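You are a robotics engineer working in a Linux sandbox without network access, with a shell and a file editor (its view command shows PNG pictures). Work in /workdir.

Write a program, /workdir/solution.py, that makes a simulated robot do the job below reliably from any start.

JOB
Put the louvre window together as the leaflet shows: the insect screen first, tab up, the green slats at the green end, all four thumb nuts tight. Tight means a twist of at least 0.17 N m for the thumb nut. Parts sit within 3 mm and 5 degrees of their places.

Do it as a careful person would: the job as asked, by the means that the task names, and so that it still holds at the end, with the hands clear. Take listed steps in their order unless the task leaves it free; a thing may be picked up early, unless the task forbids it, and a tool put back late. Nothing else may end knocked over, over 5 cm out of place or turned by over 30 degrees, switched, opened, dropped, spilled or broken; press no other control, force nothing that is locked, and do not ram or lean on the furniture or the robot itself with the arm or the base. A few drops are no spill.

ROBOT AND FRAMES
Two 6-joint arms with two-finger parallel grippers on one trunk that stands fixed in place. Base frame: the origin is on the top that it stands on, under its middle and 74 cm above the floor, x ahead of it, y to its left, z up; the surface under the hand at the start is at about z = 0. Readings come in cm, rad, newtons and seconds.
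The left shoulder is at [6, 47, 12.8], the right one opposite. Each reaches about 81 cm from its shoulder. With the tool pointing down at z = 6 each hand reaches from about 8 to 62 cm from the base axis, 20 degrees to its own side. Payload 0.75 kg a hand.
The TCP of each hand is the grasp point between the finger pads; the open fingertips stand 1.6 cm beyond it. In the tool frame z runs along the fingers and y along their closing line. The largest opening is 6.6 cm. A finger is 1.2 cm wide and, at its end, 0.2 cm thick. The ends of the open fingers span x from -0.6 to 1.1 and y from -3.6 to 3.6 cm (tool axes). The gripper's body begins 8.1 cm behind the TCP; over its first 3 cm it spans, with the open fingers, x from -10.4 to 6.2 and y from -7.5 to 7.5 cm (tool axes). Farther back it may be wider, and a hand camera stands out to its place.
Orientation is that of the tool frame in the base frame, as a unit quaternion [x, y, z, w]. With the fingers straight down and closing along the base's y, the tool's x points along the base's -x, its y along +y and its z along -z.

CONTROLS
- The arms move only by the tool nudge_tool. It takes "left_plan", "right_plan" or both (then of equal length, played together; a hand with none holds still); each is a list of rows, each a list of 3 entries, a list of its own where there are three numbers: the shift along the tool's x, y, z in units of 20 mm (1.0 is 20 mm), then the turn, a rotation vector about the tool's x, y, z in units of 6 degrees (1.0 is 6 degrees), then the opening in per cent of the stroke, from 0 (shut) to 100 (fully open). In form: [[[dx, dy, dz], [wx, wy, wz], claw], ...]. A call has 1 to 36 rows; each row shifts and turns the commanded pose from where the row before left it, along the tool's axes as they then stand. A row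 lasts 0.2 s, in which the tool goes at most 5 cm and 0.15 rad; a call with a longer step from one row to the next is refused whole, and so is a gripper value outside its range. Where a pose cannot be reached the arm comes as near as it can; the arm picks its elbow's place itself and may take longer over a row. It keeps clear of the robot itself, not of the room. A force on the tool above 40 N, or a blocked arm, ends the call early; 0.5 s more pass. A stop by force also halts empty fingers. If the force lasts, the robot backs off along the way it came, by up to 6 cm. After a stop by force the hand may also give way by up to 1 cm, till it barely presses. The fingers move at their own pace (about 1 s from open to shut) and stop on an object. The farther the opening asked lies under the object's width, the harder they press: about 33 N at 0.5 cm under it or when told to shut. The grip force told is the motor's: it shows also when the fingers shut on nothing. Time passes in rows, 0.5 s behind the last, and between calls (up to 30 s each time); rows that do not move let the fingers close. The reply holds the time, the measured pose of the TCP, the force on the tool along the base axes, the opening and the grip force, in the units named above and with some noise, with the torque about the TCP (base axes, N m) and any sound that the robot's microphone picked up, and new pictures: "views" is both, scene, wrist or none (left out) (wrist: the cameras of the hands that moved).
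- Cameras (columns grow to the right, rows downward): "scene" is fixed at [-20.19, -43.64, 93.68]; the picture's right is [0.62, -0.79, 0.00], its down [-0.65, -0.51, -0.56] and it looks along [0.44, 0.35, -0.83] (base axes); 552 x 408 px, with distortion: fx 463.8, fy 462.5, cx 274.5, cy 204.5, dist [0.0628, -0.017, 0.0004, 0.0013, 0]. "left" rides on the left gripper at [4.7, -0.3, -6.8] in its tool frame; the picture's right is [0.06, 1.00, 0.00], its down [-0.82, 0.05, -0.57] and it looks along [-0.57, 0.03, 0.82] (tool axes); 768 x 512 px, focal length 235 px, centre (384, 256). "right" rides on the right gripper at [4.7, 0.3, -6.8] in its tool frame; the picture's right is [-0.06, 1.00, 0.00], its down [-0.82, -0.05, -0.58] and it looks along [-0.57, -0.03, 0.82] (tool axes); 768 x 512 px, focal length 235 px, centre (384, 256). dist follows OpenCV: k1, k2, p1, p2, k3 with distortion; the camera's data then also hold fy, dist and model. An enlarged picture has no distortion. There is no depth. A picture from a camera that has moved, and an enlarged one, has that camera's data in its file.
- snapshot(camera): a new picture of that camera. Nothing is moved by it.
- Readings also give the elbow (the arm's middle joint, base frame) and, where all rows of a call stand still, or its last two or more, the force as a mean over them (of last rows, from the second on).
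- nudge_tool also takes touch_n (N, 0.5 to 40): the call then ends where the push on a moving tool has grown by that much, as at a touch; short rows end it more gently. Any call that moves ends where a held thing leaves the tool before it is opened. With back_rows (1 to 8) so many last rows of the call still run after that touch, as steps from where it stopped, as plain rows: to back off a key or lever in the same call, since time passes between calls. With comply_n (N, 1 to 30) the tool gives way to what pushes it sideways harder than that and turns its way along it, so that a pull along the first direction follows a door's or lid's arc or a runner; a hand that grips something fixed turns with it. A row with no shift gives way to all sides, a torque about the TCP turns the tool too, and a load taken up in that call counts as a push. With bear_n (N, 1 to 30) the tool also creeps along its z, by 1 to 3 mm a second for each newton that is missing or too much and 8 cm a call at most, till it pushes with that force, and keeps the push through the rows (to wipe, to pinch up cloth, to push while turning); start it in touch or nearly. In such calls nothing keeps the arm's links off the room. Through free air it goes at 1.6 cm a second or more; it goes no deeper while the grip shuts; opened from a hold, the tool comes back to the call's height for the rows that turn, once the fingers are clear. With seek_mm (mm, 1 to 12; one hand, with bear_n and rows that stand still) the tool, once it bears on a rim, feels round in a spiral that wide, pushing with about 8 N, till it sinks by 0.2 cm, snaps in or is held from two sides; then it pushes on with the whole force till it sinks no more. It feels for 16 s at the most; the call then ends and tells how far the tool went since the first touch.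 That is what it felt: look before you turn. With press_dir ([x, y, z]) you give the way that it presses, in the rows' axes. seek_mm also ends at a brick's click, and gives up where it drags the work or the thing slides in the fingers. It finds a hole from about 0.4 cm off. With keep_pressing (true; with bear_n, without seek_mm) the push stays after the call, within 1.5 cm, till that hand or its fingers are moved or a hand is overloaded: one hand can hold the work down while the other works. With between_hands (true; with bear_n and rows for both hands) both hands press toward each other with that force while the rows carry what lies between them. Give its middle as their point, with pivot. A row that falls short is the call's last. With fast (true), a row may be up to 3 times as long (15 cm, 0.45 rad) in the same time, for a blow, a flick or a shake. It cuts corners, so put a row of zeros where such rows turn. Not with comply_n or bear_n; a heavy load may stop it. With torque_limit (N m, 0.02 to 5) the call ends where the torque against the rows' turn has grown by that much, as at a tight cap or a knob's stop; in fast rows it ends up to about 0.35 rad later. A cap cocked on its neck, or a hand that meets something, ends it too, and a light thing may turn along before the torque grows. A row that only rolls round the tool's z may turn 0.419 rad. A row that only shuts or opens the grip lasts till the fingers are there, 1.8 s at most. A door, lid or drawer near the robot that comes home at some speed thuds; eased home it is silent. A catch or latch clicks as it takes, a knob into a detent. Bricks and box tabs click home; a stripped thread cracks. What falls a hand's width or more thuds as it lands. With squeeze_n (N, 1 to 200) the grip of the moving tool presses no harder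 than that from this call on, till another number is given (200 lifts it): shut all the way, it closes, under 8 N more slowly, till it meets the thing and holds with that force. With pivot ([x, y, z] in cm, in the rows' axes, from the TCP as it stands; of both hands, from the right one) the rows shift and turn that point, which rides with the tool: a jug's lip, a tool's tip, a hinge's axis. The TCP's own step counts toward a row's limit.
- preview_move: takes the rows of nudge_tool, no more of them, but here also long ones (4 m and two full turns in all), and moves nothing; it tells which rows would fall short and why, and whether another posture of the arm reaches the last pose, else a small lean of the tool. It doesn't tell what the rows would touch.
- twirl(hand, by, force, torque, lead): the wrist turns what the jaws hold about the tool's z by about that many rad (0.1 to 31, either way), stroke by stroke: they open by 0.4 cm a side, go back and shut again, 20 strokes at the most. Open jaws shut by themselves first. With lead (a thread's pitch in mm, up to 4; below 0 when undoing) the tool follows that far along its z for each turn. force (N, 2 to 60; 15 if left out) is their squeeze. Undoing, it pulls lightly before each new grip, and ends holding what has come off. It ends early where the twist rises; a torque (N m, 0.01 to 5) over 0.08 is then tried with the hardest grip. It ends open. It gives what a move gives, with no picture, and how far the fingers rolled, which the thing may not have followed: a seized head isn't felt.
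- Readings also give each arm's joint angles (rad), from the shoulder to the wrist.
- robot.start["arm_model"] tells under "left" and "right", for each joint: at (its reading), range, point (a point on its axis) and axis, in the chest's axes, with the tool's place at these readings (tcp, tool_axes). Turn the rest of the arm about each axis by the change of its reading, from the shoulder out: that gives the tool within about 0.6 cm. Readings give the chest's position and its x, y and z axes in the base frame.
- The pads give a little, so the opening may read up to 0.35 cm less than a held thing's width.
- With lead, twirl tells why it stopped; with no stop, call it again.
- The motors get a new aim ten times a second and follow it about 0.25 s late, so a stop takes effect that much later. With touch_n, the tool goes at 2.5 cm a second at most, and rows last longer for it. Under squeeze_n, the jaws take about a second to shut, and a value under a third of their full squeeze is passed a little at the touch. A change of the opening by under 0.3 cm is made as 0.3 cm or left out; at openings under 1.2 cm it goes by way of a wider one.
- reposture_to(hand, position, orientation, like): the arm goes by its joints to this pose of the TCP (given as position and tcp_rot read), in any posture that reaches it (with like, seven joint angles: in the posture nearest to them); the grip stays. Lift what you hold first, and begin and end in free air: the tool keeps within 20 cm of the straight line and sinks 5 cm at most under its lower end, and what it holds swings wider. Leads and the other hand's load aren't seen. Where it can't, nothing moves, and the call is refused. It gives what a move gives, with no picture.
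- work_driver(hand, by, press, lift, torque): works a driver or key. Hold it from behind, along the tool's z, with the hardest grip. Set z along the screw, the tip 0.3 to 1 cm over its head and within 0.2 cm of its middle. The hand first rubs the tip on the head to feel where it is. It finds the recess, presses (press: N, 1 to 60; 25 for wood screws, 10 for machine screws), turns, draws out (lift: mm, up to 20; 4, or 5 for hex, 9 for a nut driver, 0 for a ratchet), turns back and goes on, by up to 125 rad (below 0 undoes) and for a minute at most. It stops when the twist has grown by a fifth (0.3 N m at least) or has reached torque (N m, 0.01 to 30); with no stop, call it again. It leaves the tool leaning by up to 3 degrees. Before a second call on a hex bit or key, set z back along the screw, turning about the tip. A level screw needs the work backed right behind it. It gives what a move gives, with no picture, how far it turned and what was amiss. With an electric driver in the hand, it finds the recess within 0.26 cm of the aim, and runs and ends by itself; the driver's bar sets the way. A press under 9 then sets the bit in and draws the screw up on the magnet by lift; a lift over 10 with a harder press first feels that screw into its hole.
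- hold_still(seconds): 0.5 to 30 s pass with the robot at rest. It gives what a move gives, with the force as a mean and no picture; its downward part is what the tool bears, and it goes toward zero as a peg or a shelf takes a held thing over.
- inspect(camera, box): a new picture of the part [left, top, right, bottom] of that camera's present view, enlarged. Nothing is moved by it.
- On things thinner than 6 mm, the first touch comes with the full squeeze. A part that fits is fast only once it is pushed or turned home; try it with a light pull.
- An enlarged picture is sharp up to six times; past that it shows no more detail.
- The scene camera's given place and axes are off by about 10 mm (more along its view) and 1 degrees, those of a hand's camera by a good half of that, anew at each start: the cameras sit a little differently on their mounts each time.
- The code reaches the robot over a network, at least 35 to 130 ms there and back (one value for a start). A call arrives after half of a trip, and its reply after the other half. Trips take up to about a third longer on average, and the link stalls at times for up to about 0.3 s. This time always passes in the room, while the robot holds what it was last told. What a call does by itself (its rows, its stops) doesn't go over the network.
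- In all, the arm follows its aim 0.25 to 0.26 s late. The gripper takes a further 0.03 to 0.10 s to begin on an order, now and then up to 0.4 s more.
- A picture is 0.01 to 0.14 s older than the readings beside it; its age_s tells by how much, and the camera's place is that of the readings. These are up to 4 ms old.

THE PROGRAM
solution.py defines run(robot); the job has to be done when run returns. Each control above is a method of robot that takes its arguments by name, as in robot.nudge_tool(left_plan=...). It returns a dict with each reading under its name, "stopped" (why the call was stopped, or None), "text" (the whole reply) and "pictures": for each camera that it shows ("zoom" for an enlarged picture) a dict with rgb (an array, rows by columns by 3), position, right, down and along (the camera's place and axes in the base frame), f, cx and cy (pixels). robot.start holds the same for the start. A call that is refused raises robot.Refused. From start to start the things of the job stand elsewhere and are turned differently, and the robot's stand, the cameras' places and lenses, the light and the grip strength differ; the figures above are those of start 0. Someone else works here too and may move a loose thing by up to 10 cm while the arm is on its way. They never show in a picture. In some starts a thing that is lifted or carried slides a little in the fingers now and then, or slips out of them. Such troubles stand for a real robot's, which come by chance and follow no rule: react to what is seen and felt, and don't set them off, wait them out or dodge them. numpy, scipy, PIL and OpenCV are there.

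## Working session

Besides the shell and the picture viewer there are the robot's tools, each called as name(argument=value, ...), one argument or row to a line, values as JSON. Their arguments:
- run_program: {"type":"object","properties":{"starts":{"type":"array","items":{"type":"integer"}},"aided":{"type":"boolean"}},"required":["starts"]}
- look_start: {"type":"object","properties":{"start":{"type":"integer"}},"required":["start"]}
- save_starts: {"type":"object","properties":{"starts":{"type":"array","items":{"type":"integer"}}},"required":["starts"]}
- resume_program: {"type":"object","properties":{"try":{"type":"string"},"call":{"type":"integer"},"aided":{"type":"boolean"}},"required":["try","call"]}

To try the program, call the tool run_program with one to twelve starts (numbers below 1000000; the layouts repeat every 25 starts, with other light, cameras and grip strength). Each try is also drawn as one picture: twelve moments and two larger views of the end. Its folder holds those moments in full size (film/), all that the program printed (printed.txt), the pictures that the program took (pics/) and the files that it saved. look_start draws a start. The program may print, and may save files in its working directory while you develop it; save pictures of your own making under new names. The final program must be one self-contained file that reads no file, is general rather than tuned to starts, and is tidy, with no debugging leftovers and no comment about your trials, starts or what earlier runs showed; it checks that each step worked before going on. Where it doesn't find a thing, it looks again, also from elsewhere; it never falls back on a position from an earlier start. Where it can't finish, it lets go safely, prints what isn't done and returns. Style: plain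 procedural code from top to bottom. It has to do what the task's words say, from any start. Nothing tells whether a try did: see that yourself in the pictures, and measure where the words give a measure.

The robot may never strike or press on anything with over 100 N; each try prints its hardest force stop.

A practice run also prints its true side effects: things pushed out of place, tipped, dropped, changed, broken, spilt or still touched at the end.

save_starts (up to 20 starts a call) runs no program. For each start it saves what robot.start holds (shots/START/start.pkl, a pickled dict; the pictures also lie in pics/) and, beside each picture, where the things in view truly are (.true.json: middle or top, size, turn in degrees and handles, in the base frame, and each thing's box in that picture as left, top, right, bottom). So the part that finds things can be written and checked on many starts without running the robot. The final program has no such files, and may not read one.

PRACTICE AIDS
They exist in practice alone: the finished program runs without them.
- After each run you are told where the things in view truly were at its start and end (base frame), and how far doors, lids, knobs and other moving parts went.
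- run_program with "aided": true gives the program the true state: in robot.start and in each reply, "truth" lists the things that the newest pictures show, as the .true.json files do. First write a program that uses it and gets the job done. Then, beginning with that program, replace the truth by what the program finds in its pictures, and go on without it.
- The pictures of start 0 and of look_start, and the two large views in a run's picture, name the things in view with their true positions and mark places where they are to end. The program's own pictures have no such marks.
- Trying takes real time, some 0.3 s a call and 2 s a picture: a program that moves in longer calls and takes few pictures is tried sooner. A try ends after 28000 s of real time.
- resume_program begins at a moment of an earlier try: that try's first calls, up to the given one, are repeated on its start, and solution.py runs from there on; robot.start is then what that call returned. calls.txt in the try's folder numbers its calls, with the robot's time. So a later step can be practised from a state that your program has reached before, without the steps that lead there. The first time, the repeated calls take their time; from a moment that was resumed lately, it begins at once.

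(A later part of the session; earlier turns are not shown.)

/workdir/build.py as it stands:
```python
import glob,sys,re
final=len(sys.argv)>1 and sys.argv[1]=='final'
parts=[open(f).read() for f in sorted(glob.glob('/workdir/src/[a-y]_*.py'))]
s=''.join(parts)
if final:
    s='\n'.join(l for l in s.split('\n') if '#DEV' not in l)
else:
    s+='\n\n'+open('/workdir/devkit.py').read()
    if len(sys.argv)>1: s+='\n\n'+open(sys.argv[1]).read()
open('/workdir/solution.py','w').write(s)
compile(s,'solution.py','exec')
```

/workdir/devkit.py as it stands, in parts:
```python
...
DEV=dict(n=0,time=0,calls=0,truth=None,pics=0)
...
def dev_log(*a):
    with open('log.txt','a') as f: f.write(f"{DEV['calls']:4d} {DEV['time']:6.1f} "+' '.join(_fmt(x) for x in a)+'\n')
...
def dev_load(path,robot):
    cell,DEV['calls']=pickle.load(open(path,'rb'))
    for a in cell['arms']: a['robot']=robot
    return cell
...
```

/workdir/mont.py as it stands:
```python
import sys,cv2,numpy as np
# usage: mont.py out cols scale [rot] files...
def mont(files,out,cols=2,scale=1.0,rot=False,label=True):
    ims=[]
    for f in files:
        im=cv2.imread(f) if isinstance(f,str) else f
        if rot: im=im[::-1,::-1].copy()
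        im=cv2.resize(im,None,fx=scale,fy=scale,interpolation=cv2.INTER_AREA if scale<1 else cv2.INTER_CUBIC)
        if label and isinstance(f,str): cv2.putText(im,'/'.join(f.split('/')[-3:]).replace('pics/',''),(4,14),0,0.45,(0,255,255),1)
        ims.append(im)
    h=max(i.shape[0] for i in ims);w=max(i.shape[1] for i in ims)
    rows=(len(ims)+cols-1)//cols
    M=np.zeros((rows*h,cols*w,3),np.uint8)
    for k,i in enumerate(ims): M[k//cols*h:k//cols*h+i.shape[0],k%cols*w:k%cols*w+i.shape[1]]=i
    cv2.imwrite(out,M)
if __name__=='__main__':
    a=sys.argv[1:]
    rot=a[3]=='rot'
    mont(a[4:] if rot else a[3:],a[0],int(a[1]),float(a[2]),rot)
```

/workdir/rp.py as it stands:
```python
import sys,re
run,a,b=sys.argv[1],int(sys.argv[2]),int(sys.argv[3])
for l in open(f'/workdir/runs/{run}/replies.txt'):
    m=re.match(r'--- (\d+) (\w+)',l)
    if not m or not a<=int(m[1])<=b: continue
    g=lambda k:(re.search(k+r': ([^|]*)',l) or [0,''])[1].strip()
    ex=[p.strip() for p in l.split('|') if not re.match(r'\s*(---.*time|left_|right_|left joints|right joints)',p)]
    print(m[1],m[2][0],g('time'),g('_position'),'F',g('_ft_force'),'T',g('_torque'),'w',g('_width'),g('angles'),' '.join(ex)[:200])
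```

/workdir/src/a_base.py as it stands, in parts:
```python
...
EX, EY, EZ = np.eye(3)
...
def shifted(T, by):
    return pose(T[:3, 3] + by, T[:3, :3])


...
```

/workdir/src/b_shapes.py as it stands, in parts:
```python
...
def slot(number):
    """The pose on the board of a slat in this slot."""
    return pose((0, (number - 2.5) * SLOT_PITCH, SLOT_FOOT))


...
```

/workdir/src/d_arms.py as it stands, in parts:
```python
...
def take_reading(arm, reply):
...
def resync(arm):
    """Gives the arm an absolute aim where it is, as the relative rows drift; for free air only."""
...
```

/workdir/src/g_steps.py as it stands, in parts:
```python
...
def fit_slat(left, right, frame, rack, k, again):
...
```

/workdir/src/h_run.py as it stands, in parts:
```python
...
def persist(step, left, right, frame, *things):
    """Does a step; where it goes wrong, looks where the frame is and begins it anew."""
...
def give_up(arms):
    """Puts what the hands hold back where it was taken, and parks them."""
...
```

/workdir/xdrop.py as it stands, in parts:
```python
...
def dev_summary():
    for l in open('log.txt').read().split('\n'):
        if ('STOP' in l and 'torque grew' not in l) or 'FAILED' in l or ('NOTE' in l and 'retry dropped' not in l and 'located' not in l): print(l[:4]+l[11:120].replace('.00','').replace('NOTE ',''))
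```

```bash
cd /workdir && cat > x17.py <<'EOF'
def run(robot):
    cell=dev_load('/workdir/runs/056_start60/state_slat2.pkl',robot)
    (left,right),frame,rack=cell['arms'],cell['frame'],cell['rack']
    DEV['calls']=152
    for a in (left,right): take_reading(a,robot.start);resync(a)
    slat=rack['slats'][2]
    slat['taken from']=rack['T']@slot(slat['number'])
    slat['T']=shifted(slat['taken from'],EZ*10)
    left['opening']=0.0
    def step(*a,again):
        if not again: raise RuntimeError('test')
        return fit_slat(*a,again=again)
    try: persist(step, left, right, frame, rack, 2)
    except RuntimeError as e: dev_log('FAILED',e); give_up(cell['arms'])
    dev_summary()
EOF
python3 build.py x17.py
```

```text
(no output)
```

resume_program(
  try="056_start60",
  call=152,
)

```text
start 60: the program ran to its end; ended at 410 s after 45 calls; force stops 0; side effects: none; picture: runs/058_start60/film.png
truly, at the start (base frame, cm): louvre frame middle [31.0, -7.7, 4.4], turned -85.0 degrees; insect screen middle [35.7, -30.5, 1.0], turned -85.0 degrees; white slat middle [21.2, 16.1, 3.3], turned -90.0 degrees; white slat middle [29.6, 16.1, 3.3], turned -90.0 degrees; white slat middle [33.8, 16.1, 3.3], turned -90.0 degrees; white slat middle [42.2, 16.1, 3.3], turned -90.0 degrees; green slat middle [25.4, 16.1, 3.3], turned -90.0 degrees; green slat middle [38.0, 16.1, 3.3], turned -90.0 degrees; cover strip middle [32.6, -46.5, 1.6], turned -88.0 degrees; cover strip middle [32.8, -52.6, 1.6], turned -88.0 degrees; thumb nut middle [5.2, 13.9, 0.8], turned 167.0 degrees; thumb nut middle [30.2, 35.4, 0.8], turned -99.0 degrees; thumb nut middle [24.5, 32.5, 0.8], turned -52.0 degrees; thumb nut middle [52.1, 18.8, 0.8], turned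 -121.0 degrees; slat board middle [31.7, 16.1, 0.9], turned -90.0 degrees; leaflet middle [64.9, -20.9, 13.3], turned -96.0 degrees
truly, at the end (base frame, cm): louvre frame middle [24.7, -10.0, 4.4], turned 180.0 degrees; insect screen middle [24.8, -10.0, 1.5], turned -180.0 degrees; white slat middle [24.6, -11.9, 4.8], turned 0.0 degrees; white slat middle [29.6, 16.1, 3.3], turned -90.0 degrees; white slat middle [33.8, 16.1, 3.3], turned -90.0 degrees; white slat middle [42.2, 16.1, 3.3], turned -90.0 degrees; green slat middle [24.7, -19.7, 4.8], turned 0.0 degrees; green slat middle [24.7, -15.8, 4.8], turned 0.0 degrees; cover strip middle [32.6, -46.5, 1.6], turned -88.0 degrees; cover strip middle [32.8, -52.6, 1.6], turned -88.0 degrees; thumb nut middle [5.2, 13.9, 0.8], turned 167.0 degrees; thumb nut middle [24.5, 32.5, 0.8], turned -52.0 degrees; thumb nut middle [52.1, 18.8, 0.8], turned -121.0 degrees; slat board middle [31.7, 16.1, 0.9], turned -90.0 degrees; leaflet middle [64.9, -20.9, 13.3], turned -96.0 degrees; strip rest middle [32.7, -49.5, 0.6], turned -88.0 degrees
twists [] entered 1 gripped 1 started 0 |  154  321.9 NOTE retry test ;  174  361.4 NOTE located slat (0.96 147) [21.39 17.78 4.01] [-65.87 71.08 -65.46]
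```

```bash
cd /workdir && (echo "SEED=5;FAR=0.2;KINDS=dict(slat=0.5)"; cat xdrop.py) > x18.py && python3 build.py x18.py
```

```text
(no output)
```

run_program(
  starts=[77,78,81,82,84,89],
  aided=true,
)

```text
start 77: the program ran to its end; ended at 791 s after 389 calls; force stops 1, the hardest at 48 N; side effects: none; picture: runs/059_start77/film.png
truly, at the start (base frame, cm): louvre frame middle [34.0, -1.9, 4.4], turned -88.0 degrees; insect screen middle [26.7, -23.7, 1.0], turned -86.0 degrees; white slat middle [20.5, 21.5, 3.3], turned -90.0 degrees; white slat middle [28.9, 21.5, 3.3], turned -90.0 degrees; white slat middle [33.1, 21.5, 3.3], turned -90.0 degrees; white slat middle [41.5, 21.5, 3.3], turned -90.0 degrees; green slat middle [24.7, 21.5, 3.3], turned -90.0 degrees; green slat middle [37.3, 21.5, 3.3], turned -90.0 degrees; cover strip middle [39.1, -38.9, 1.6], turned -85.0 degrees; cover strip middle [39.6, -45.1, 1.6], turned -85.0 degrees; thumb nut middle [8.6, 23.8, 0.8], turned 42.0 degrees; thumb nut middle [24.5, 37.7, 0.8], turned -95.0 degrees; thumb nut middle [46.5, 32.4, 0.8], turned -130.0 degrees; thumb nut middle [39.1, 41.1, 0.8], turned 157.0 degrees; slat board middle [31.0, 21.5, 0.9], turned -90.0 degrees; corroded impeller middle [26.0, 48.0, 1.2], turned -70.0 degrees
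truly, at the end (base frame, cm): louvre frame middle [24.3, -5.2, 4.4], turned 178.0 degrees; insect screen middle [24.5, -5.3, 1.5], turned 178.0 degrees; white slat middle [24.2, -7.1, 4.8], turned -2.0 degrees; white slat middle [24.4, -3.2, 4.8], turned -2.0 degrees; white slat middle [30.6, 29.1, 2.0], turned -92.0 degrees; white slat middle [41.5, 21.5, 3.3], turned -90.0 degrees; green slat middle [24.0, -14.9, 4.8], turned -2.0 degrees; green slat middle [24.3, -11.0, 4.8], turned -2.0 degrees; cover strip middle [39.1, -38.9, 1.6], turned -85.0 degrees; cover strip middle [39.6, -45.1, 1.6], turned -85.0 degrees; thumb nut middle [8.6, 23.8, 0.8], turned 42.0 degrees; thumb nut middle [24.5, 37.7, 0.8], turned -95.0 degrees; thumb nut middle [46.5, 32.4, 0.8], turned -130.0 degrees; thumb nut middle [39.1, 41.1, 0.8], turned 157.0 degrees; slat board middle [30.9, 21.5, 0.9], turned -90.0 degrees; strip rest middle [39.3, -42.0, 0.6], turned -85.0 degrees
Stopped, as the left hand cannot reach [21.3 10.6 13.3]. Not done: the slats, the cover strips, the thumb nuts.
 107 DROP slat [25 23 11] ((24.80 21.30 4.60) -89 0 (1.80 7.40))
 162 DROP slat [38 24 11] ((37.10 21.40 3.30) -90 4 (0.50 6.10))
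 243 DROP slat [29 24 9] ((28.50 21.60 4.60) -90 0 (1.80 7.40))
 299 DROP slat [33 24 13] ((30.20 21.50 2) -90 90 (1.80 2.10))
 335 STOP left stopped in row 3 (left hand): the force on the tool passed its limit at 48 N (the readings are fro
 336 retry the left hand was stopped on its way
 348 retry the left hand cannot reach [21.3 10.6 13.3]
 357 retry the left hand cannot reach [21.4 10.6 13.3]
 366 retry the left hand cannot reach [21.4 10.6 13.3]
 375 retry the left hand cannot reach [21.3 10.6 13.3]
 375 FAILED the left hand cannot reach [21.3 10.6 13.3]

start 78: the program ran to its end; ended at 1452 s after 708 calls; force stops 0; side effects: none; picture: runs/059_start78/film.png
truly, at the start (base frame, cm): louvre frame middle [30.5, -7.6, 4.4], turned -82.0 degrees; insect screen middle [36.0, -31.2, 1.0], turned -96.0 degrees; white slat middle [16.2, 17.2, 3.3], turned -91.0 degrees; white slat middle [24.6, 17.1, 3.3], turned -91.0 degrees; white slat middle [28.8, 17.0, 3.3], turned -91.0 degrees; white slat middle [37.2, 16.9, 3.3], turned -91.0 degrees; green slat middle [20.4, 17.1, 3.3], turned -91.0 degrees; green slat middle [33.0, 17.0, 3.3], turned -91.0 degrees; cover strip middle [32.4, -45.8, 1.6], turned -97.0 degrees; cover strip middle [31.6, -51.9, 1.6], turned -97.0 degrees; thumb nut middle [7.9, 23.5, 0.8], turned 39.0 degrees; thumb nut middle [31.7, 35.0, 0.8], turned -99.0 degrees; thumb nut middle [32.0, 29.8, 0.8], turned -82.0 degrees; thumb nut middle [38.5, 34.0, 0.8], turned -167.0 degrees; slat board middle [26.7, 17.1, 0.9], turned -91.0 degrees; leaflet middle [64.0, -17.1, 13.3], turned -93.0 degrees
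truly, at the end (base frame, cm): louvre frame middle [24.9, -8.4, 4.4], turned -179.0 degrees; insect screen middle [25.0, -8.5, 1.5], turned -179.0 degrees; white slat middle [24.9, -10.3, 4.8], turned 1.0 degrees; white slat middle [24.8, -6.4, 4.8], turned 1.0 degrees; white slat middle [24.8, -2.5, 4.8], turned 1.0 degrees; white slat middle [24.8, 1.4, 4.8], turned 1.0 degrees; green slat middle [24.9, -18.1, 4.8], turned 1.0 degrees; green slat middle [24.9, -14.2, 4.8], turned 1.0 degrees; cover strip middle [34.3, -8.2, 7.6], turned 1.0 degrees; cover strip middle [15.5, -8.4, 7.6], turned 1.0 degrees; thumb nut middle [15.3, 1.5, 8.8], turned 23.0 degrees; thumb nut middle [15.5, -18.5, 8.8], turned 173.0 degrees; thumb nut middle [34.3, 1.7, 8.8], turned -113.0 degrees; thumb nut middle [34.5, -18.3, 8.8], turned 111.0 degrees; cover nut middle [27.7, 57.3, 16.7], turned -90.0 degrees; corroded impeller middle [26.0, 43.0, 1.2], turned -70.0 degrees
The louvre window is together.
  72 slid screen [-0.06 -0.19 0.66] [0.63 0.22 -0.09]
  74 slid screen [0.06 0.18 -0.66] [-0.61 -0.23 0.08]
 283 STOP right stopped in row 1 (right hand): the held thing left the tool; the commanded pose is now the measur
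 284 lost strip [29.10 -51.65 5.43] from [31.17 -51.96 1.20]
 284 retry the strip slipped out of the fingers

start 81: the program ran to its end; ended at 718 s after 361 calls; force stops 1, the hardest at 40 N; side effects: none; picture: runs/059_start81/film.png
truly, at the start (base frame, cm): louvre frame middle [25.3, -4.4, 4.4], turned -89.0 degrees; insect screen middle [28.1, -25.7, 1.0], turned -90.0 degrees; white slat middle [15.5, 20.5, 3.3], turned -84.0 degrees; white slat middle [23.9, 21.3, 3.3], turned -84.0 degrees; white slat middle [28.0, 21.7, 3.3], turned -84.0 degrees; white slat middle [36.4, 22.5, 3.3], turned -84.0 degrees; green slat middle [19.7, 20.9, 3.3], turned -84.0 degrees; green slat middle [32.2, 22.1, 3.3], turned -84.0 degrees; cover strip middle [33.0, -41.3, 1.6], turned -94.0 degrees; cover strip middle [32.6, -47.5, 1.6], turned -94.0 degrees; thumb nut middle [24.9, 40.5, 0.8], turned 141.0 degrees; thumb nut middle [12.3, 36.5, 0.8], turned -117.0 degrees; thumb nut middle [28.4, 35.6, 0.8], turned -102.0 degrees; thumb nut middle [53.2, 24.1, 0.8], turned -161.0 degrees; slat board middle [26.0, 21.5, 0.9], turned -84.0 degrees; leaflet middle [54.6, -10.6, 13.3], turned -91.0 degrees
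truly, at the end (base frame, cm): louvre frame middle [30.9, 8.0, 4.4], turned -159.0 degrees; insect screen middle [30.9, 7.8, 1.5], turned -159.0 degrees; white slat middle [31.7, 6.3, 4.8], turned 21.0 degrees; white slat middle [30.3, 9.9, 4.8], turned 21.0 degrees; white slat middle [23.3, 27.1, 3.4], turned -79.0 degrees; white slat middle [35.5, 34.3, 3.3], turned -69.0 degrees; green slat middle [34.4, -1.1, 4.8], turned 21.0 degrees; green slat middle [33.0, 2.6, 4.8], turned 21.0 degrees; cover strip middle [33.0, -41.3, 1.6], turned -94.0 degrees; cover strip middle [32.6, -47.5, 1.6], turned -94.0 degrees; thumb nut middle [24.2, 41.8, 0.8], turned 140.0 degrees; thumb nut middle [12.4, 37.2, 0.8], turned -114.0 degrees; thumb nut middle [26.6, 42.7, 0.8], turned -101.0 degrees; thumb nut middle [53.2, 24.1, 0.8], turned -161.0 degrees; slat board middle [25.7, 30.6, 0.9], turned -69.0 degrees; corroded impeller middle [21.0, 48.0, 1.2], turned -70.0 degrees
Stopped, as the rack was not found. Not done: the slats, the cover strips, the thumb nuts.
 176 DROP slat [23 24 10] ((24.20 21.50 4.60) -85 0 (1.80 7.40))
 235 DROP slat [27 16 15] ((27.30 14.30 6.10) -87 10 (1.80 10.40))
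 259 STOP left stopped in row 16 (left hand): the force on the tool passed its limit at 40 N (the readings are fr
 260 retry the left hand was stopped on its way
 285 retry the rack was not found
 309 retry the rack was not found
 333 retry the rack was not found
 357 retry the rack was not found
 357 FAILED the rack was not found

start 82: the program ran to its end; ended at 687 s after 319 calls; force stops 0; side effects: none; picture: runs/059_start82/film.png
truly, at the start (base frame, cm): louvre frame middle [36.5, -4.0, 4.4], turned -88.0 degrees; insect screen middle [36.7, -26.2, 1.0], turned -93.0 degrees; white slat middle [20.5, 19.4, 3.3], turned -88.0 degrees; white slat middle [28.9, 19.7, 3.3], turned -88.0 degrees; white slat middle [33.1, 19.8, 3.3], turned -88.0 degrees; white slat middle [41.5, 20.0, 3.3], turned -88.0 degrees; green slat middle [24.7, 19.6, 3.3], turned -88.0 degrees; green slat middle [37.3, 19.9, 3.3], turned -88.0 degrees; cover strip middle [36.6, -42.9, 1.6], turned -85.0 degrees; cover strip middle [37.1, -49.1, 1.6], turned -85.0 degrees; thumb nut middle [16.1, 37.2, 0.8], turned 38.0 degrees; thumb nut middle [24.5, 33.7, 0.8], turned -82.0 degrees; thumb nut middle [34.8, 38.8, 0.8], turned -96.0 degrees; thumb nut middle [53.1, 30.5, 0.8], turned -53.0 degrees; slat board middle [31.0, 19.7, 0.9], turned -88.0 degrees; leaflet middle [65.0, -14.7, 13.3], turned -86.0 degrees
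truly, at the end (base frame, cm): louvre frame middle [24.6, -6.1, 4.4], turned 180.0 degrees; insect screen middle [24.8, -6.2, 1.5], turned 180.0 degrees; white slat middle [20.5, 19.4, 3.3], turned -88.0 degrees; white slat middle [28.9, 19.7, 3.3], turned -88.0 degrees; white slat middle [33.1, 19.8, 3.3], turned -88.0 degrees; white slat middle [41.5, 20.0, 3.3], turned -88.0 degrees; green slat middle [24.7, -15.8, 4.8], turned 0.0 degrees; green slat middle [31.9, 12.3, 6.3], turned -88.0 degrees; cover strip middle [36.6, -42.9, 1.6], turned -85.0 degrees; cover strip middle [37.1, -49.1, 1.6], turned -85.0 degrees; thumb nut middle [16.1, 37.2, 0.8], turned 38.0 degrees; thumb nut middle [24.5, 33.7, 0.8], turned -82.0 degrees; thumb nut middle [34.8, 38.8, 0.8], turned -96.0 degrees; thumb nut middle [53.1, 30.5, 0.8], turned -53.0 degrees; corroded impeller middle [26.0, 48.0, 1.2], turned -70.0 degrees; strip rest middle [36.8, -46.0, 0.6], turned -85.0 degrees
Stopped, as the slat was not found. Not done: the slats, the cover strips, the thumb nuts.
 133 DROP slat [33 11 15] ((31.90 12.30 6.30) -88 12 (1.80 10.80))
 171 retry the slat was not found
 207 retry the slat was not found
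 243 retry the slat was not found
 279 retry the slat was not found
 315 retry the slat was not found
 315 FAILED the slat was not found

start 84: the program ran to its end; ended at 734 s after 333 calls; force stops 0; side effects: none; picture: runs/059_start84/film.png
truly, at the start (base frame, cm): louvre frame middle [36.6, -3.6, 4.4], turned -93.0 degrees; insect screen middle [38.8, -25.4, 1.0], turned -89.0 degrees; white slat middle [26.3, 21.8, 3.3], turned -95.0 degrees; white slat middle [34.7, 21.1, 3.3], turned -95.0 degrees; white slat middle [38.8, 20.8, 3.3], turned -95.0 degrees; white slat middle [47.2, 20.1, 3.3], turned -95.0 degrees; green slat middle [30.5, 21.5, 3.3], turned -95.0 degrees; green slat middle [43.0, 20.5, 3.3], turned -95.0 degrees; cover strip middle [36.3, -39.8, 1.6], turned -79.0 degrees; cover strip middle [37.5, -45.9, 1.6], turned -79.0 degrees; thumb nut middle [17.4, 26.0, 0.8], turned -122.0 degrees; thumb nut middle [19.9, 32.0, 0.8], turned -101.0 degrees; thumb nut middle [22.7, 38.6, 0.8], turned -128.0 degrees; thumb nut middle [33.9, 38.1, 0.8], turned 160.0 degrees; slat board middle [36.7, 21.0, 0.9], turned -95.0 degrees; leaflet middle [66.3, -13.4, 13.3], turned -85.0 degrees
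truly, at the end (base frame, cm): louvre frame middle [24.1, -5.5, 4.4], turned 178.0 degrees; insect screen middle [24.3, -5.6, 1.5], turned 179.0 degrees; white slat middle [26.8, 22.3, 3.3], turned -93.0 degrees; white slat middle [35.2, 21.9, 3.3], turned -93.0 degrees; white slat middle [39.4, 21.8, 3.3], turned -93.0 degrees; white slat middle [48.0, 21.3, 3.3], turned -93.0 degrees; green slat middle [28.3, 14.9, 6.1], turned -97.0 degrees; green slat middle [43.8, 21.6, 3.3], turned -93.0 degrees; cover strip middle [36.3, -39.8, 1.6], turned -79.0 degrees; cover strip middle [37.5, -45.9, 1.6], turned -79.0 degrees; thumb nut middle [17.4, 26.0, 0.8], turned -122.0 degrees; thumb nut middle [19.9, 32.0, 0.8], turned -101.0 degrees; thumb nut middle [22.7, 38.6, 0.8], turned -128.0 degrees; thumb nut middle [33.9, 38.1, 0.8], turned 160.0 degrees; corroded impeller middle [26.0, 48.0, 1.2], turned -70.0 degrees; strip rest middle [36.9, -42.8, 0.6], turned -79.0 degrees
Stopped, as the slat could not be gripped. Not done: the slats, the cover strips, the thumb nuts.
  53 retry the screen is no longer where it was
 130 DROP slat [29 14 15] ((28.10 14.30 6.10) -95 10 (1.80 10.40))
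 168 retry the slat is no longer where it was
 194 retry the slat is no longer where it was
 222 retry the slat is no longer where it was
 260 retry the slat is no longer where it was
 304 take again slat False (0.11 0.01)
 311 take again slat False (0.17 0)
 319 take again slat False (0.07 0)
 327 take again slat False (0.09 0)
 328 retry the slat could not be gripped
 328 FAILED the slat could not be gripped

start 89: the program ran to its end; ended at 1567 s after 778 calls; force stops 0; side effects: none; picture: runs/059_start89/film.png
truly, at the start (base frame, cm): louvre frame middle [33.2, -3.0, 4.4], turned 99.0 degrees; insect screen middle [35.0, -25.2, 1.0], turned -90.0 degrees; white slat middle [20.5, 21.5, 3.3], turned -90.0 degrees; white slat middle [28.9, 21.5, 3.3], turned -90.0 degrees; white slat middle [33.1, 21.5, 3.3], turned -90.0 degrees; white slat middle [41.5, 21.5, 3.3], turned -90.0 degrees; green slat middle [24.7, 21.5, 3.3], turned -90.0 degrees; green slat middle [37.3, 21.5, 3.3], turned -90.0 degrees; cover strip middle [33.7, -37.4, 1.6], turned -86.0 degrees; cover strip middle [34.1, -43.6, 1.6], turned -86.0 degrees; thumb nut middle [18.5, 36.2, 0.8], turned 100.0 degrees; thumb nut middle [29.1, 38.3, 0.8], turned 3.0 degrees; thumb nut middle [46.3, 29.5, 0.8], turned -85.0 degrees; thumb nut middle [55.1, 32.8, 0.8], turned -174.0 degrees; slat board middle [31.0, 21.5, 0.9], turned -90.0 degrees; leaflet middle [63.1, -17.6, 13.3], turned -87.0 degrees
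truly, at the end (base frame, cm): louvre frame middle [25.3, -5.3, 4.4], turned 180.0 degrees; insect screen middle [25.2, -5.2, 1.5], turned -1.0 degrees; white slat middle [25.4, -7.2, 4.8], turned 0.0 degrees; white slat middle [25.4, -3.3, 4.8], turned 0.0 degrees; white slat middle [25.3, 0.6, 4.8], turned 0.0 degrees; white slat middle [25.5, 4.5, 4.8], turned 0.0 degrees; green slat middle [25.3, -15.0, 4.8], turned 0.0 degrees; green slat middle [25.3, -11.1, 4.8], turned 0.0 degrees; cover strip middle [15.8, -5.1, 7.6], turned 0.0 degrees; cover strip middle [34.8, -5.3, 7.6], turned 0.0 degrees; thumb nut middle [34.7, -15.4, 8.8], turned 29.0 degrees; thumb nut middle [34.9, 4.6, 8.8], turned -92.0 degrees; thumb nut middle [15.7, -15.2, 8.8], turned 174.0 degrees; thumb nut middle [15.9, 4.8, 8.8], turned 84.0 degrees; strip rest middle [33.9, -40.5, 0.6], turned -86.0 degrees; corroded impeller middle [26.0, 48.0, 1.2], turned -70.0 degrees
The louvre window is together.
  94 retry the frame could not be turned
 132 DROP slat [24 23 11] ((26.80 20.80 3.50) -90 52 (1.60 5.50))
 306 DROP slat [41 24 11] ((42.50 20.70 4.30) -90 19 (1.40 7.20))
```

```bash
cd /workdir && grep -h "NOTE lost" runs/*/log.txt | awk '{$1="";$2="";print}' | sort | uniq | cut -c1-100; echo; grep -v "  locate\|  tint\|  settle" runs/059_start81/log.txt | awk '$1>=233 && $1<=262' | cut -c1-220; grep "  locate" runs/059_start81/log.txt | awk '$1>=236' | sort -k4 -r | head -5| cut -c1-200; python3 rp.py 059_start81 254 260 | cut -c1-200
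```

```text
  NOTE lost nut [12.92 14.59 13.67] from [10.84 29.19 -0.01]
  NOTE lost nut [24.19 0.73 18.66] from [34.44 3.67 7.92]
  NOTE lost screen [36.10 -30.45 4.96] from [36.00 -30.49 -0.15]
  NOTE lost slat [13.53 22.23 4.42] from [16.43 22.18 2.43]
  NOTE lost slat [21.71 18.01 15.35] from [21.65 15.91 0.48]
  NOTE lost slat [24.05 22.73 15.64] from [24.03 22.60 5.89]
  NOTE lost slat [24.19 24.44 14.94] from [24.49 21.77 0.45]
  NOTE lost strip [29.10 -51.65 5.43] from [31.17 -51.96 1.20]
  NOTE lost strip [31.86 -46.27 12.33] from [31.99 -46.28 2.89]

 235  476.8 NOTE DROP slat [27.00 16.00 15.00] ((27.30 14.30 6.10) -87.00 10 (1.80 10.40))
 235  476.8 NOTE retry dropped
 244  495.8 spot frame 254.10 ((0.73 461 [25.15 -5.65] -90.93) (0.73 461 [25.15 -5.68] -90.91) (0.73 461 [25.17 -5.66] -90.99))
 249  505.8 spot rack 163.90 ((0.87 300 [25.49 21.48] -83.33) (0.58 294 [29.65 21.96] -83.35) (0.52 308 [21.30 21.00] -83.35))
 255  516.1 NOTE located slat (0.58 119) [30.68 4.78 6.31] [4.26 -1.97 -86.14]
 255  516.1 left slat [16.11 9.13 7.45]
 258  527.9   bearing [-0.09 -0.25 0.84] (1.00 -0.70 2.00)
 259  535.8 STOP left stopped in row 16 (left hand): the force on the tool passed its limit at 40 N (the readings are from after the stop); the commanded pose is now the measured one
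 260  539.5 NOTE retry the left hand was stopped on its way
 255  516.1   locate (0.98 44) [35.20 21.41 1.09] [0.99 0.16 -83.02] from [34.98 21.44 1.00]
 255  516.1   locate (0.97 34) [15.97 21.33 0.17] [-1.26 2.79 -83.40] from [16.23 21.69 0.00]
 255  516.1   locate (0.97 34) [15.96 21.25 -0.01] [-0.30 0.09 -83.34] from [15.48 21.19 0.00]
 255  516.1   locate (0.97 14) [16.49 18.58 0.06] [1.56 -1.74 -82.35] from [16.48 18.69 0.00]
 255  516.1   locate (0.96 16) [17.02 18.58 0.08] [-6.59 6.82 -88.15] from [16.98 18.69 0.00]
254 l 515.3 [19.41, 22.93, 22.54] F [1.4, -2.2, 0.9] T [0.06, -0.02, -0.01] w 6.59 [1.133, -0.363, 0.0, 1.957, -0.099, 1.419, 0.897] 
255 l 516.1 [19.41, 22.93, 22.54] F [0.0, -1.3, 0.1] T [0.06, -0.04, -0.01] w 6.59 [1.133, -0.363, 0.0, 1.958, -0.099, 1.419, 0.897] 
256 l 525.0 [30.31, 3.91, 8.17] F [0.4, -0.6, 1.6] T [0.08, 0.03, -0.01] w 4.0 [1.082, 0.508, 0.0, 1.333, -0.063, 1.264, 1.183] 
257 l 525.8 [30.31, 3.93, 8.1] F [-1.3, 2.0, -1.0] T [-0.11, -0.05, -0.05] w 4.0 [1.082, 0.51, 0.0, 1.333, -0.063, 1.264, 1.183] 
258 l 527.9 [30.46, 3.64, 7.5] F [1.0, -0.7, 2.0] T [0.11, 0.08, 0.03] w 4.0 [1.082, 0.511, 0.0, 1.353, -0.063, 1.22, 1.183] 
259 l 535.8 [29.97, 17.39, 3.53] F [0.9, -14.9, 5.7] T [0.11, 0.21, 0.18] w 4.14 [0.913, 0.195, 0.0, 2.007, -0.058, 0.829, 1.031] 
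260 l 539.5 [31.07, 23.04, 3.84] F [-1.1, 1.7, -0.2] T [0.07, 0.0, -0.02] w 5.08 [0.784, 0.063, 0.0, 2.19, -0.058, 0.71, 0.946] stops so far: 1, the hardest at 40 N stopped in row 16 (left hand): the 
```

```bash
cd /workdir && grep -v "  locate\|  tint" runs/059_start77/log.txt | awk '$1>=298 && $1<=350' | cut -c1-200; python3 rp.py 059_start77 328 340 | cut -c1-200
```

```text
 299  609.0 NOTE DROP slat [33.00 24.00 13.00] ((30.20 21.50 2.00) -90.00 90 (1.80 2.10))
 299  609.0 NOTE retry dropped
 309  629.9 spot frame 256.30 ((0.65 463 [25.11 -5.14] -91.27) (0.65 463 [25.11 -5.14] -91.33) (0.65 463 [25.09 -5.14] -91.24))
 314  640.0 spot rack 168.85 ((0.70 307 [31.37 21.42] -89.36) (0.38 299 [35.56 21.47] -89.37) (0.35 317 [27.13 21.35] -89.32))
 320  649.6 NOTE located slat (0.93 232) [30.71 21.37 1.80] [-0.94 1.16 -89.28]
 320  649.6 left slat [10.62 24.34 13.93]
 323  660.5   bearing [-0.24 -0.22 0.19] (-0.80 0.20 4.70)
 324  664.9   dragged [-0.33 6.59 0.16] (2.40 -5.30 4.30)
 327  673.4 spot slat 63.25 ((0.95 115 [30.70 29.09] -89.32))
 328  676.2   settle [0.06 0.02 0.07] [1.81 -1.60 -0.65 -1.44 -0.04 -3.29]
 330  677.8 spot slat 63.80 ((0.93 116 [30.78 29.14] -89.22))
 330  677.8 gripped slat [-0.08 -0.07 -0.11]
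 332  681.0   pressed [-0.16 0.33 0.60] (0.80 -0.20 1.80)
 334  684.3   pressed [-0.06 0.41 1.99] (0.30 -1.30 2.40)
 335  685.7   width 5.26
 335  685.7 STOP left stopped in row 3 (left hand): the force on the tool passed its limit at 48 N (the readings are from after the stop); the commanded pose is now the measured one
 336  686.7 NOTE retry the left hand was stopped on its way
 346  706.5 spot frame 254.65 ((0.65 463 [25.10 -5.13] -91.36) (0.65 463 [25.10 -5.14] -91.43) (0.65 463 [25.08 -5.13] -91.34))
 348  711.8 NOTE retry the left hand cannot reach [21.3 10.6 13.3]
328 l 676.2 [30.7, 33.82, 3.75] F [0.2, 0.0, 2.3] T [0.08, 0.11, 0.0] w 6.6 [0.539, -0.012, 0.0, 2.278, -0.089, 0.911, -1.026] 
329 l 677.0 [30.68, 33.79, 3.74] F [-0.8, -0.1, -0.7] T [-0.03, -0.05, -0.02] w 6.6 [0.541, -0.012, 0.0, 2.278, -0.087, 0.911, -1.026] 
330 l 677.8 [30.68, 33.79, 3.75] F [-0.9, -0.3, -1.7] T [0.02, -0.1, -0.02] w 6.6 [0.541, -0.012, 0.0, 2.278, -0.087, 0.911, -1.026] 
331 l 678.8 [30.69, 33.78, 3.76] F [-0.2, -0.1, 0.0] T [0.01, -0.08, -0.01] w 6.6 [0.541, -0.012, 0.0, 2.278, -0.087, 0.911, -1.026] 
332 l 681.0 [31.02, 33.66, 3.03] F [0.8, -0.2, 1.8] T [0.05, 0.12, 0.01] w 6.6 [0.536, 0.007, 0.0, 2.286, -0.087, 0.867, -1.026] 
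333 l 682.1 [30.99, 33.66, 2.92] F [0.1, -0.5, 1.9] T [0.02, 0.1, 0.01] w 5.8 [0.536, 0.009, 0.0, 2.288, -0.087, 0.867, -1.026] 
334 l 684.3 [31.04, 33.71, 1.64] F [0.3, -1.3, 2.4] T [0.07, 0.13, 0.04] w 5.8 [0.534, 0.042, 0.0, 2.302, -0.089, 0.819, -1.026] 
335 l 685.7 [31.03, 33.75, 1.6] F [0.8, -1.6, 4.2] T [0.05, 0.17, 0.01] w 5.26 [0.532, 0.042, 0.0, 2.304, -0.089, 0.817, -1.028] 
336 l 686.7 [31.1, 33.7, 1.55] F [-0.1, -0.5, 3.5] T [0.0, 0.02, 0.0] w 5.25 [0.527, 0.038, 0.0, 2.311, -0.08, 0.801, -1.03] stops so far: 1, the hardest at 48 N stopped in row 3 (left hand): the forc
337 r 687.6 [23.46, -36.43, 21.98] F [0.4, -0.8, -0.9] T [0.01, 0.0, 0.0] w 6.58 [0.564, -0.494, 0.0, 2.066, -0.019, 1.599, 0.527] stops so far: 1, the hardest at 48 N
338 r 690.0 [23.38, -36.5, 29.09] F [-2.9, -1.2, -3.3] T [0.08, -0.08, 0.02] w 6.58 [0.562, -0.471, 0.0, 1.813, -0.019, 1.829, 0.522] stops so far: 1, the hardest at 48 N
339 r 691.6 [23.54, -36.37, 21.98] F [3.3, 1.0, 1.3] T [-0.02, 0.08, 0.0] w 6.58 [0.564, -0.492, 0.0, 2.066, -0.019, 1.597, 0.527] stops so far: 1, the hardest at 48 N
340 r 692.4 [23.52, -36.38, 21.94] F [0.5, 0.2, -1.3] T [0.02, 0.05, -0.02] w 6.58 [0.564, -0.492, 0.0, 2.068, -0.019, 1.597, 0.527] stops so far: 1, the hardest at 48 N
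```

```bash
cd /workdir && grep -H "NOTE lost" runs/*/log.txt | cut -c1-130; echo; grep -H "left the tool" runs/*/log.txt | cut -c1-110; echo; grep -H "NOTE slid" runs/*/log.txt | cut -c1-130 | head -30; ls runs | wc -l; grep -l "nut done" runs/*/log.txt | wc -l; cat runs/*/log.txt | grep -c "gripped"
```

```text
runs/034_start4/log.txt: 111  230.9 NOTE lost slat [24.05 22.73 15.64] from [24.03 22.60 5.89]
runs/034_start4/log.txt: 314  616.2 NOTE lost strip [31.86 -46.27 12.33] from [31.99 -46.28 2.89]
runs/038_start7/log.txt: 471  949.0 NOTE lost nut [24.19 0.73 18.66] from [34.44 3.67 7.92]
runs/047_start8/log.txt: 314  643.3 NOTE lost slat [13.53 22.23 4.42] from [16.43 22.18 2.43]
runs/048_start29/log.txt: 620 1238.3 NOTE lost nut [12.92 14.59 13.67] from [10.84 29.19 -0.01]
runs/049_start10/log.txt:  59  136.3 NOTE lost screen [36.10 -30.45 4.96] from [36.00 -30.49 -0.15]
runs/054_start12/log.txt: 136  283.2 NOTE lost slat [24.19 24.44 14.94] from [24.49 21.77 0.45]
runs/056_start60/log.txt: 152  320.4 NOTE lost slat [21.71 18.01 15.35] from [21.65 15.91 0.48]
runs/059_start78/log.txt: 284  574.3 NOTE lost strip [29.10 -51.65 5.43] from [31.17 -51.96 1.20]

runs/030_start0/log.txt: 488  923.4 STOP left stopped in row 2 (left hand): the held thing left the tool; the 
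runs/033_start11/log.txt: 274  548.2 STOP right stopped in row 6 (right hand): the held thing left the tool; t
runs/033_start14/log.txt:  63  135.3 STOP right stopped in row 6 (right hand): the held thing left the tool; t
runs/034_start4/log.txt: 110  229.3 STOP left stopped in row 5 (left hand): the held thing left the tool; the 
runs/034_start4/log.txt: 313  614.6 STOP right stopped in row 5 (right hand): the held thing left the tool; th
runs/038_start7/log.txt: 470  946.3 STOP left stopped in row 8 (left hand): the held thing left the tool; the 
runs/047_start8/log.txt: 312  640.3 STOP left stopped in row 5 (left hand): the held thing left the tool; the 
runs/048_start29/log.txt: 619 1234.4 STOP left stopped in row 14 (left hand): the held thing left the tool; th
runs/049_start10/log.txt:  58  134.3 STOP right stopped in row 6 (right hand): the held thing left the tool; t
runs/054_start12/log.txt: 135  281.5 STOP left stopped in row 6 (left hand): the held thing left the tool; the
runs/056_start60/log.txt: 151  318.5 STOP left stopped in row 7 (left hand): the held thing left the tool; the
runs/059_start78/log.txt: 283  573.2 STOP right stopped in row 1 (right hand): the held thing left the tool; t

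runs/034_start13/log.txt: 109  235.8 NOTE slid slat [-0.47 -0.02 -1.56] [-0.31 3.97 0.45]
runs/034_start14/log.txt: 304  595.5 NOTE slid slat [0.36 -0.02 -0.50] [0.98 -2.61 -0.05]
runs/034_start4/log.txt: 149  301.6 NOTE slid slat [-0.91 0.01 0.79] [0.03 4.14 0.04]
runs/048_start25/log.txt: 177  370.1 NOTE slid slat [-0.29 -0.09 -0.43] [-0.41 5.26 0.11]
runs/048_start29/log.txt: 112  241.3 NOTE slid slat [-0.32 0.02 -0.71] [0.22 4.36 0.11]
runs/048_start29/log.txt: 197  400.9 NOTE slid slat [-0.49 0.01 -1.59] [-0.07 6.21 0.38]
runs/049_start13/log.txt: 366  718.5 NOTE slid strip [-0.19 0.07 0.12] [9.27 -0.08 -0.03]
runs/049_start5/log.txt: 137  291.6 NOTE slid slat [-0.57 -0.03 -0.51] [-0.47 8.81 0.09]
runs/049_start9/log.txt: 277  586.1 NOTE slid slat [-0.77 0.01 -0.93] [0.03 11.62 0.36]
runs/054_start12/log.txt: 340  680.2 NOTE slid slat [-0.18 0.03 -1.26] [0.01 3.51 0.13]
runs/056_start50/log.txt:  63  145.2 NOTE slid screen [0.01 -0.05 -1.19] [-0.02 -0.31 -0.11]
runs/056_start50/log.txt: 197  417.0 NOTE slid slat [-0.03 0.02 -1.02] [0.24 -0.34 0.09]
runs/056_start58/log.txt: 134  291.2 NOTE slid slat [-0.04 0.04 -0.86] [0.10 -0.24 0.34]
runs/059_start78/log.txt:  72  158.5 NOTE slid screen [-0.06 -0.19 0.66] [0.63 0.22 -0.09]
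runs/059_start78/log.txt:  74  161.8 NOTE slid screen [0.06 0.18 -0.66] [-0.61 -0.23 0.08]
118
51
1123
```

```bash
cd /workdir && grep -h "NOTE located slat" runs/*/log.txt | awk '{print $6}' | tr -d '(' | sort | uniq -c | tr '\n' ' '; echo; grep -v "  locate\|  tint\|  settle" runs/059_start84/log.txt | awk '$1>=130 && $1<=312' | grep -v "spot frame\|spot rack" | cut -c1-170; ls runs/059_start84/o | grep loc; ls runs/059_start82/o | grep loc | head -8
```

```text
      3 0.56       1 0.57       1 0.58       2 0.59       1 0.60       4 0.70       1 0.73       1 0.74       3 0.75       2 0.79       4 0.83       1 0.84       2 0.87       1 0.88       6 0.89       1 0.90       8 0.92       7 0.93       3 0.94       1 0.95       2 0.96 
 130  280.3 NOTE DROP slat [29.00 14.00 15.00] ((28.10 14.30 6.10) -95.00 10 (1.80 10.40))
 130  280.3 NOTE retry dropped
 161  346.4 NOTE located slat (0.73 55) [42.79 20.99 1.77] [0.16 0.38 86.10]
 161  346.4 left slat [23.94 36.51 23.97]
 164  357.1   bearing [-0.39 -0.02 -2.66] (-3.50 2.30 1.80)
 165  361.5   dragged [-0.32 5.90 -1.85] (0.20 -6.70 5.60)
 168  369.8 spot slat 62.15 ((0.15 114 [42.83 27.89] -93.33))
 168  369.8 NOTE retry the slat is no longer where it was
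 187  406.6 NOTE located slat (0.59 58) [46.19 21.23 2.40] [1.25 -1.71 87.91]
 187  406.6 left slat [32.67 35.94 24.71]
 190  418.0   bearing [-0.15 -0.02 0.83] (1.30 -1.20 0.60)
 191  422.4   dragged [-0.28 6.43 1.32] (3.20 -4.00 4.20)
 194  430.7 spot slat 43.45 ((0.16 91 [46.93 28.11] -91.57))
 194  430.7 NOTE retry the slat is no longer where it was
 219  481.7 NOTE located slat (0.57 100) [26.36 9.64 1.01] [-15.00 -20.08 83.40]
 219  481.7 left slat [13.06 26.71 16.98]
 222  492.7 spot slat 37.95 ((0.02 63 [26.36 9.69] -93.23))
 222  492.7 NOTE retry the slat is no longer where it was
 253  559.9 NOTE located slat (0.60 89) [46.27 21.62 2.03] [-0.87 4.25 -91.36]
 253  559.9 left slat [27.01 36.45 24.89]
 256  571.1   bearing [-0.09 0.03 0.26] (-1.00 -0.60 4.20)
 257  575.5   dragged [-0.12 6.56 0.97] (3.10 -4.60 4.80)
 260  583.8 spot slat 48.95 ((0.00 88 [46.54 28.54] -91.44))
 260  583.8 NOTE retry the slat is no longer where it was
 297  665.8 NOTE located slat (0.59 115) [46.53 21.93 2.36] [5.49 -6.05 -91.78]
 297  665.8 left slat [32.98 36.50 25.15]
 300  677.0 spot slat 34.10 ((0.55 103 [47.05 21.98] -92.05))
 304  684.1 spot slat 50.05 ((0.02 91 [47.26 21.95] -91.62))
 304  684.1 NOTE take again slat False (0.11 0.01)
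 308  690.5 spot slat 53.35 ((0.53 80 [46.95 22.08] -92.03))
 311  695.0 spot slat 28.05 ((0.03 10 [46.94 22.01] -91.91))
 311  695.0 NOTE take again slat False (0.17 0.00)
0069_7loc.jpg
0069_7loc.pkl
0149_1loc.jpg
0149_1loc.pkl
0155_2loc.jpg
0155_2loc.pkl
0161_3loc.jpg
0161_3loc.pkl
0187_7loc.jpg
0187_7loc.pkl
0213_1loc.jpg
0213_1loc.pkl
0219_2loc.jpg
0219_2loc.pkl
0241_6loc.jpg
0241_6loc.pkl
0247_7loc.jpg
0247_7loc.pkl
0253_8loc.jpg
0253_8loc.pkl
0279_2loc.jpg
0279_2loc.pkl
0285_3loc.jpg
0285_3loc.pkl
0291_4loc.jpg
0291_4loc.pkl
0297_5loc.jpg
0297_5loc.pkl
0153_3loc.jpg
0153_3loc.pkl
0159_4loc.jpg
0159_4loc.pkl
0165_5loc.jpg
0165_5loc.pkl
0171_6loc.jpg
0171_6loc.pkl
```

View /workdir/runs/059_start84/o/0149_1loc.jpg

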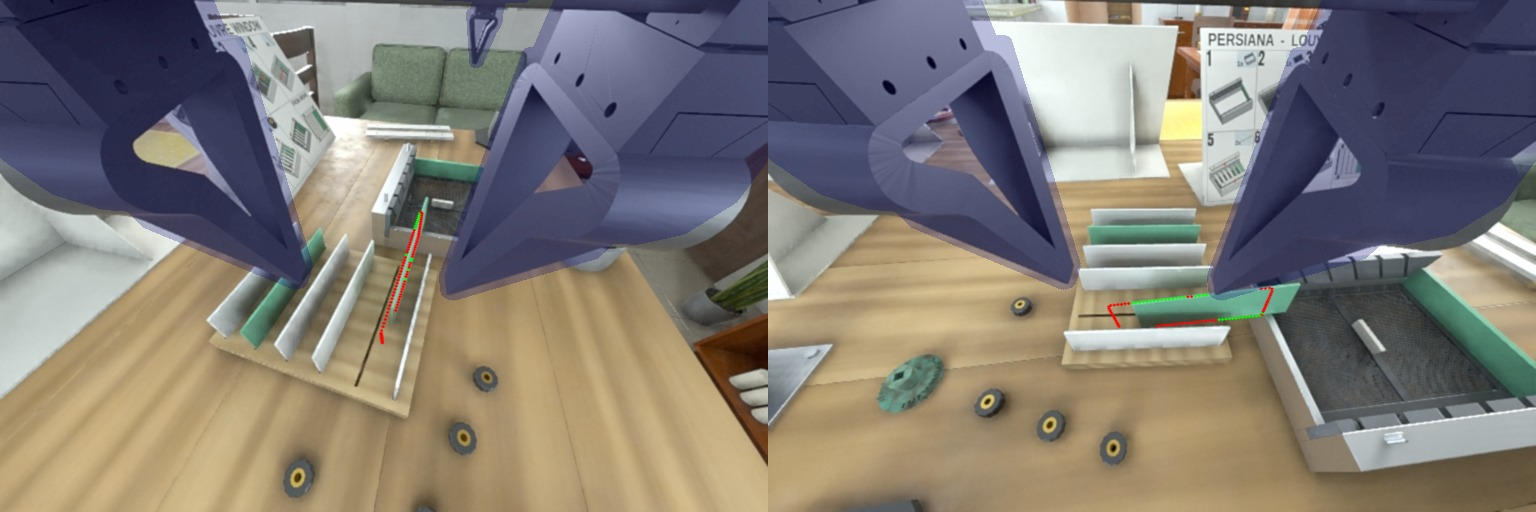

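```bash
cd /workdir && cat dv.py; ls runs/*/o/*loc.pkl | wc -l; ls runs/*/o/*loc.pkl | cut -d/ -f2 | uniq -c | tr '\n' ' '; python3 - <<'EOF'
import pickle
v,s,o,t=pickle.load(open('/workdir/runs/059_start84/o/0149_1loc.pkl','rb'))
print(v[0].keys(),s,[x.keys() for x in o]);print(t[2])
EOF
```

```text
import pickle,glob,json,time,os
for _f in ['a_base','b_shapes','c_vision']: exec(open(f'/workdir/src/{_f}.py').read())
from mont import mont
np.set_printoptions(precision=2,suppress=True,linewidth=200)
def rpose(r,h): return pose(r[h+'_position'],Rotation.from_quat(r[h+'_tcp_rot']).as_matrix())
def mkview(pic):
    R=Rotation.from_matrix(np.array([pic['right'],pic['down'],pic['along']]).T).as_matrix()
    im=cv2.GaussianBlur(np.asarray(pic['rgb']).astype(np.float32),(0,0),0.6)
    return dict(T=pose(pic['position'],R),f=pic['f'],centre=np.array([pic['cx'],pic['cy']])-.5,image=im,mask=np.zeros(im.shape[:2],bool))
def draw(view,sought,others=(),scale=1.0,rot=True):
    im=(255*(view['image'].clip(0,255)/255)**0.7).astype(np.uint8)[:,:,::-1].copy()
    im[view['mask']]=im[view['mask']]//2+np.array([40,0,0],np.uint8)
    im=cv2.resize(im,None,fx=scale,fy=scale,interpolation=cv2.INTER_CUBIC)
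    for t in sought:
        P,px,n,m=visible_edges(view,t,list(sought)+list(others))
        if not len(P): continue
        o,s=edge_candidates(view,px,n,m,3);mt=(s*np.exp(-.5*(o/0.8)**2)).max(1)
        for p,k in zip(px,mt):
            cv2.circle(im,tuple((((p+.5)*scale-.5)*16).astype(int)),int(14),(0,255,0) if k>.4 else (0,0,255),-1,cv2.LINE_AA,4)
    return im[::-1,::-1].copy() if rot else im
def calib(s,h):
    tool=rpose(s,h);best=None
    th=dict(T=tool,shape=finger_shape(s[h+'_width']))
    for dz in (-1,0,1):
        v=mkview(s['pictures'][h]);T0=v['T'].copy();v['T']=v['T']@pose((0,0,dz))
        q=fit([v],[th],[freedom([v],v['T'],(.6,.6,.6),0)],reach=50)
        q=fit([v],[th],[freedom([v],v['T'],.2,.6*DEG)],reach=8)
        if best is None or q[0][0]>best[0]: best=(q[0][0],v)
    return inv(T0)@best[1]['T']
def truth(k):
    out={}
    for f in glob.glob(f'/workdir/shots/{k}/pics/*.true.json'):
        d=json.load(open(f)); d=d if isinstance(d,list) else d['things']
        for t in d: out[(t['name'],tuple(t['centre']))]=t
    return list(out.values())
SH=dict(frame=frame_shape(),screen=screen_shape(),green=slat_shape(GREEN),white=slat_shape(BRIGHT),strip=strip_shape(),nut=nut_shape(False))
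def true_things(ts):
    out=[]
    for t in ts:
        c=t['centre'];y=t['yaw']*DEG;n=t['name']
        if n=='louvre frame': out.append(dict(kind='frame',T=flat(c[0],c[1],y+np.pi/2)))
        if n=='insect screen': out.append(dict(kind='screen',T=flat(c[0],c[1],y+np.pi/2,t['foot_top_z'][0])))
        if n.endswith(' slat'): out.append(dict(kind=n.split()[0],T=flat(c[0],c[1],y,c[2]-2.8)))
        if n=='cover strip': out.append(dict(kind='strip',T=flat(c[0],c[1],y+np.pi/2,c[2]-.4)))
        if n=='thumb nut': out.append(dict(kind='nut',T=flat(c[0],c[1],y,t['foot_top_z'][0])))
        if n=='slat board': out.append(dict(kind='board',T=flat(c[0],c[1],y),shape=dict(edges=None,boxes=np.array([[(-9.7,-12.2,0),(9.7,12.2,1.8)]]))))
    for t in out:
        if 'shape' not in t: t['shape']=SH[t['kind']]
    return out

def load_o(path):
    views,sought,others,tr=pickle.load(open(path,'rb'))
    for v in views:
        v['image']=cv2.imdecode(v['image'],1).astype(np.float32);v['mask']=np.unpackbits(v['mask'])[:v['size'][0]*v['size'][1]].reshape(v['size']).astype(bool)
    for t in sought+others:
        k=t['kind'];t['shape']=SH.get(k) or SH.get(t.get('colour'),None)
    return views,sought,others,tr
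131
      1 040_start8       2 041_start8       2 042_start8       2 043_start8       8 044_start8       7 045_start8       5 046_start8      10 047_start8       4 049_start10       3 049_start11       4 049_start13       3 049_start4       7 049_start5       8 049_start9       4 054_start10       5 054_start12       4 054_start5       3 054_start9       5 056_start60       1 058_start60       4 059_start77       1 059_start78       2 059_start81      20 059_start82      14 059_start84       2 059_start89 dict_keys(['T', 'f', 'image', 'centre', 'mask', 'tool', 'q', 'width', 'size']) [{'kind': 'slat', 'T': array([[-7.19347249e-02, -3.29408559e-03,  9.97403902e-01,
         2.88513491e+01],
       [-9.82627094e-01, -1.71292372e-01, -7.14347129e-02,
         1.71372030e+01],
       [ 1.71082992e-01, -9.85214734e-01,  9.08501189e-03,
         5.27933971e+00],
       [ 0.00000000e+00,  0.00000000e+00,  0.00000000e+00,
         1.00000000e+00]])}] [dict_keys(['kind', 'T']), dict_keys(['kind', 'T'])]
{'name': 'white slat', 'centre': [26.3, 21.8, 3.3], 'size': [17.4, 0.3, 5.6], 'yaw': -95.0, 'tilt': 0, 'foot_top_z': [0.5, 6.1]}
```

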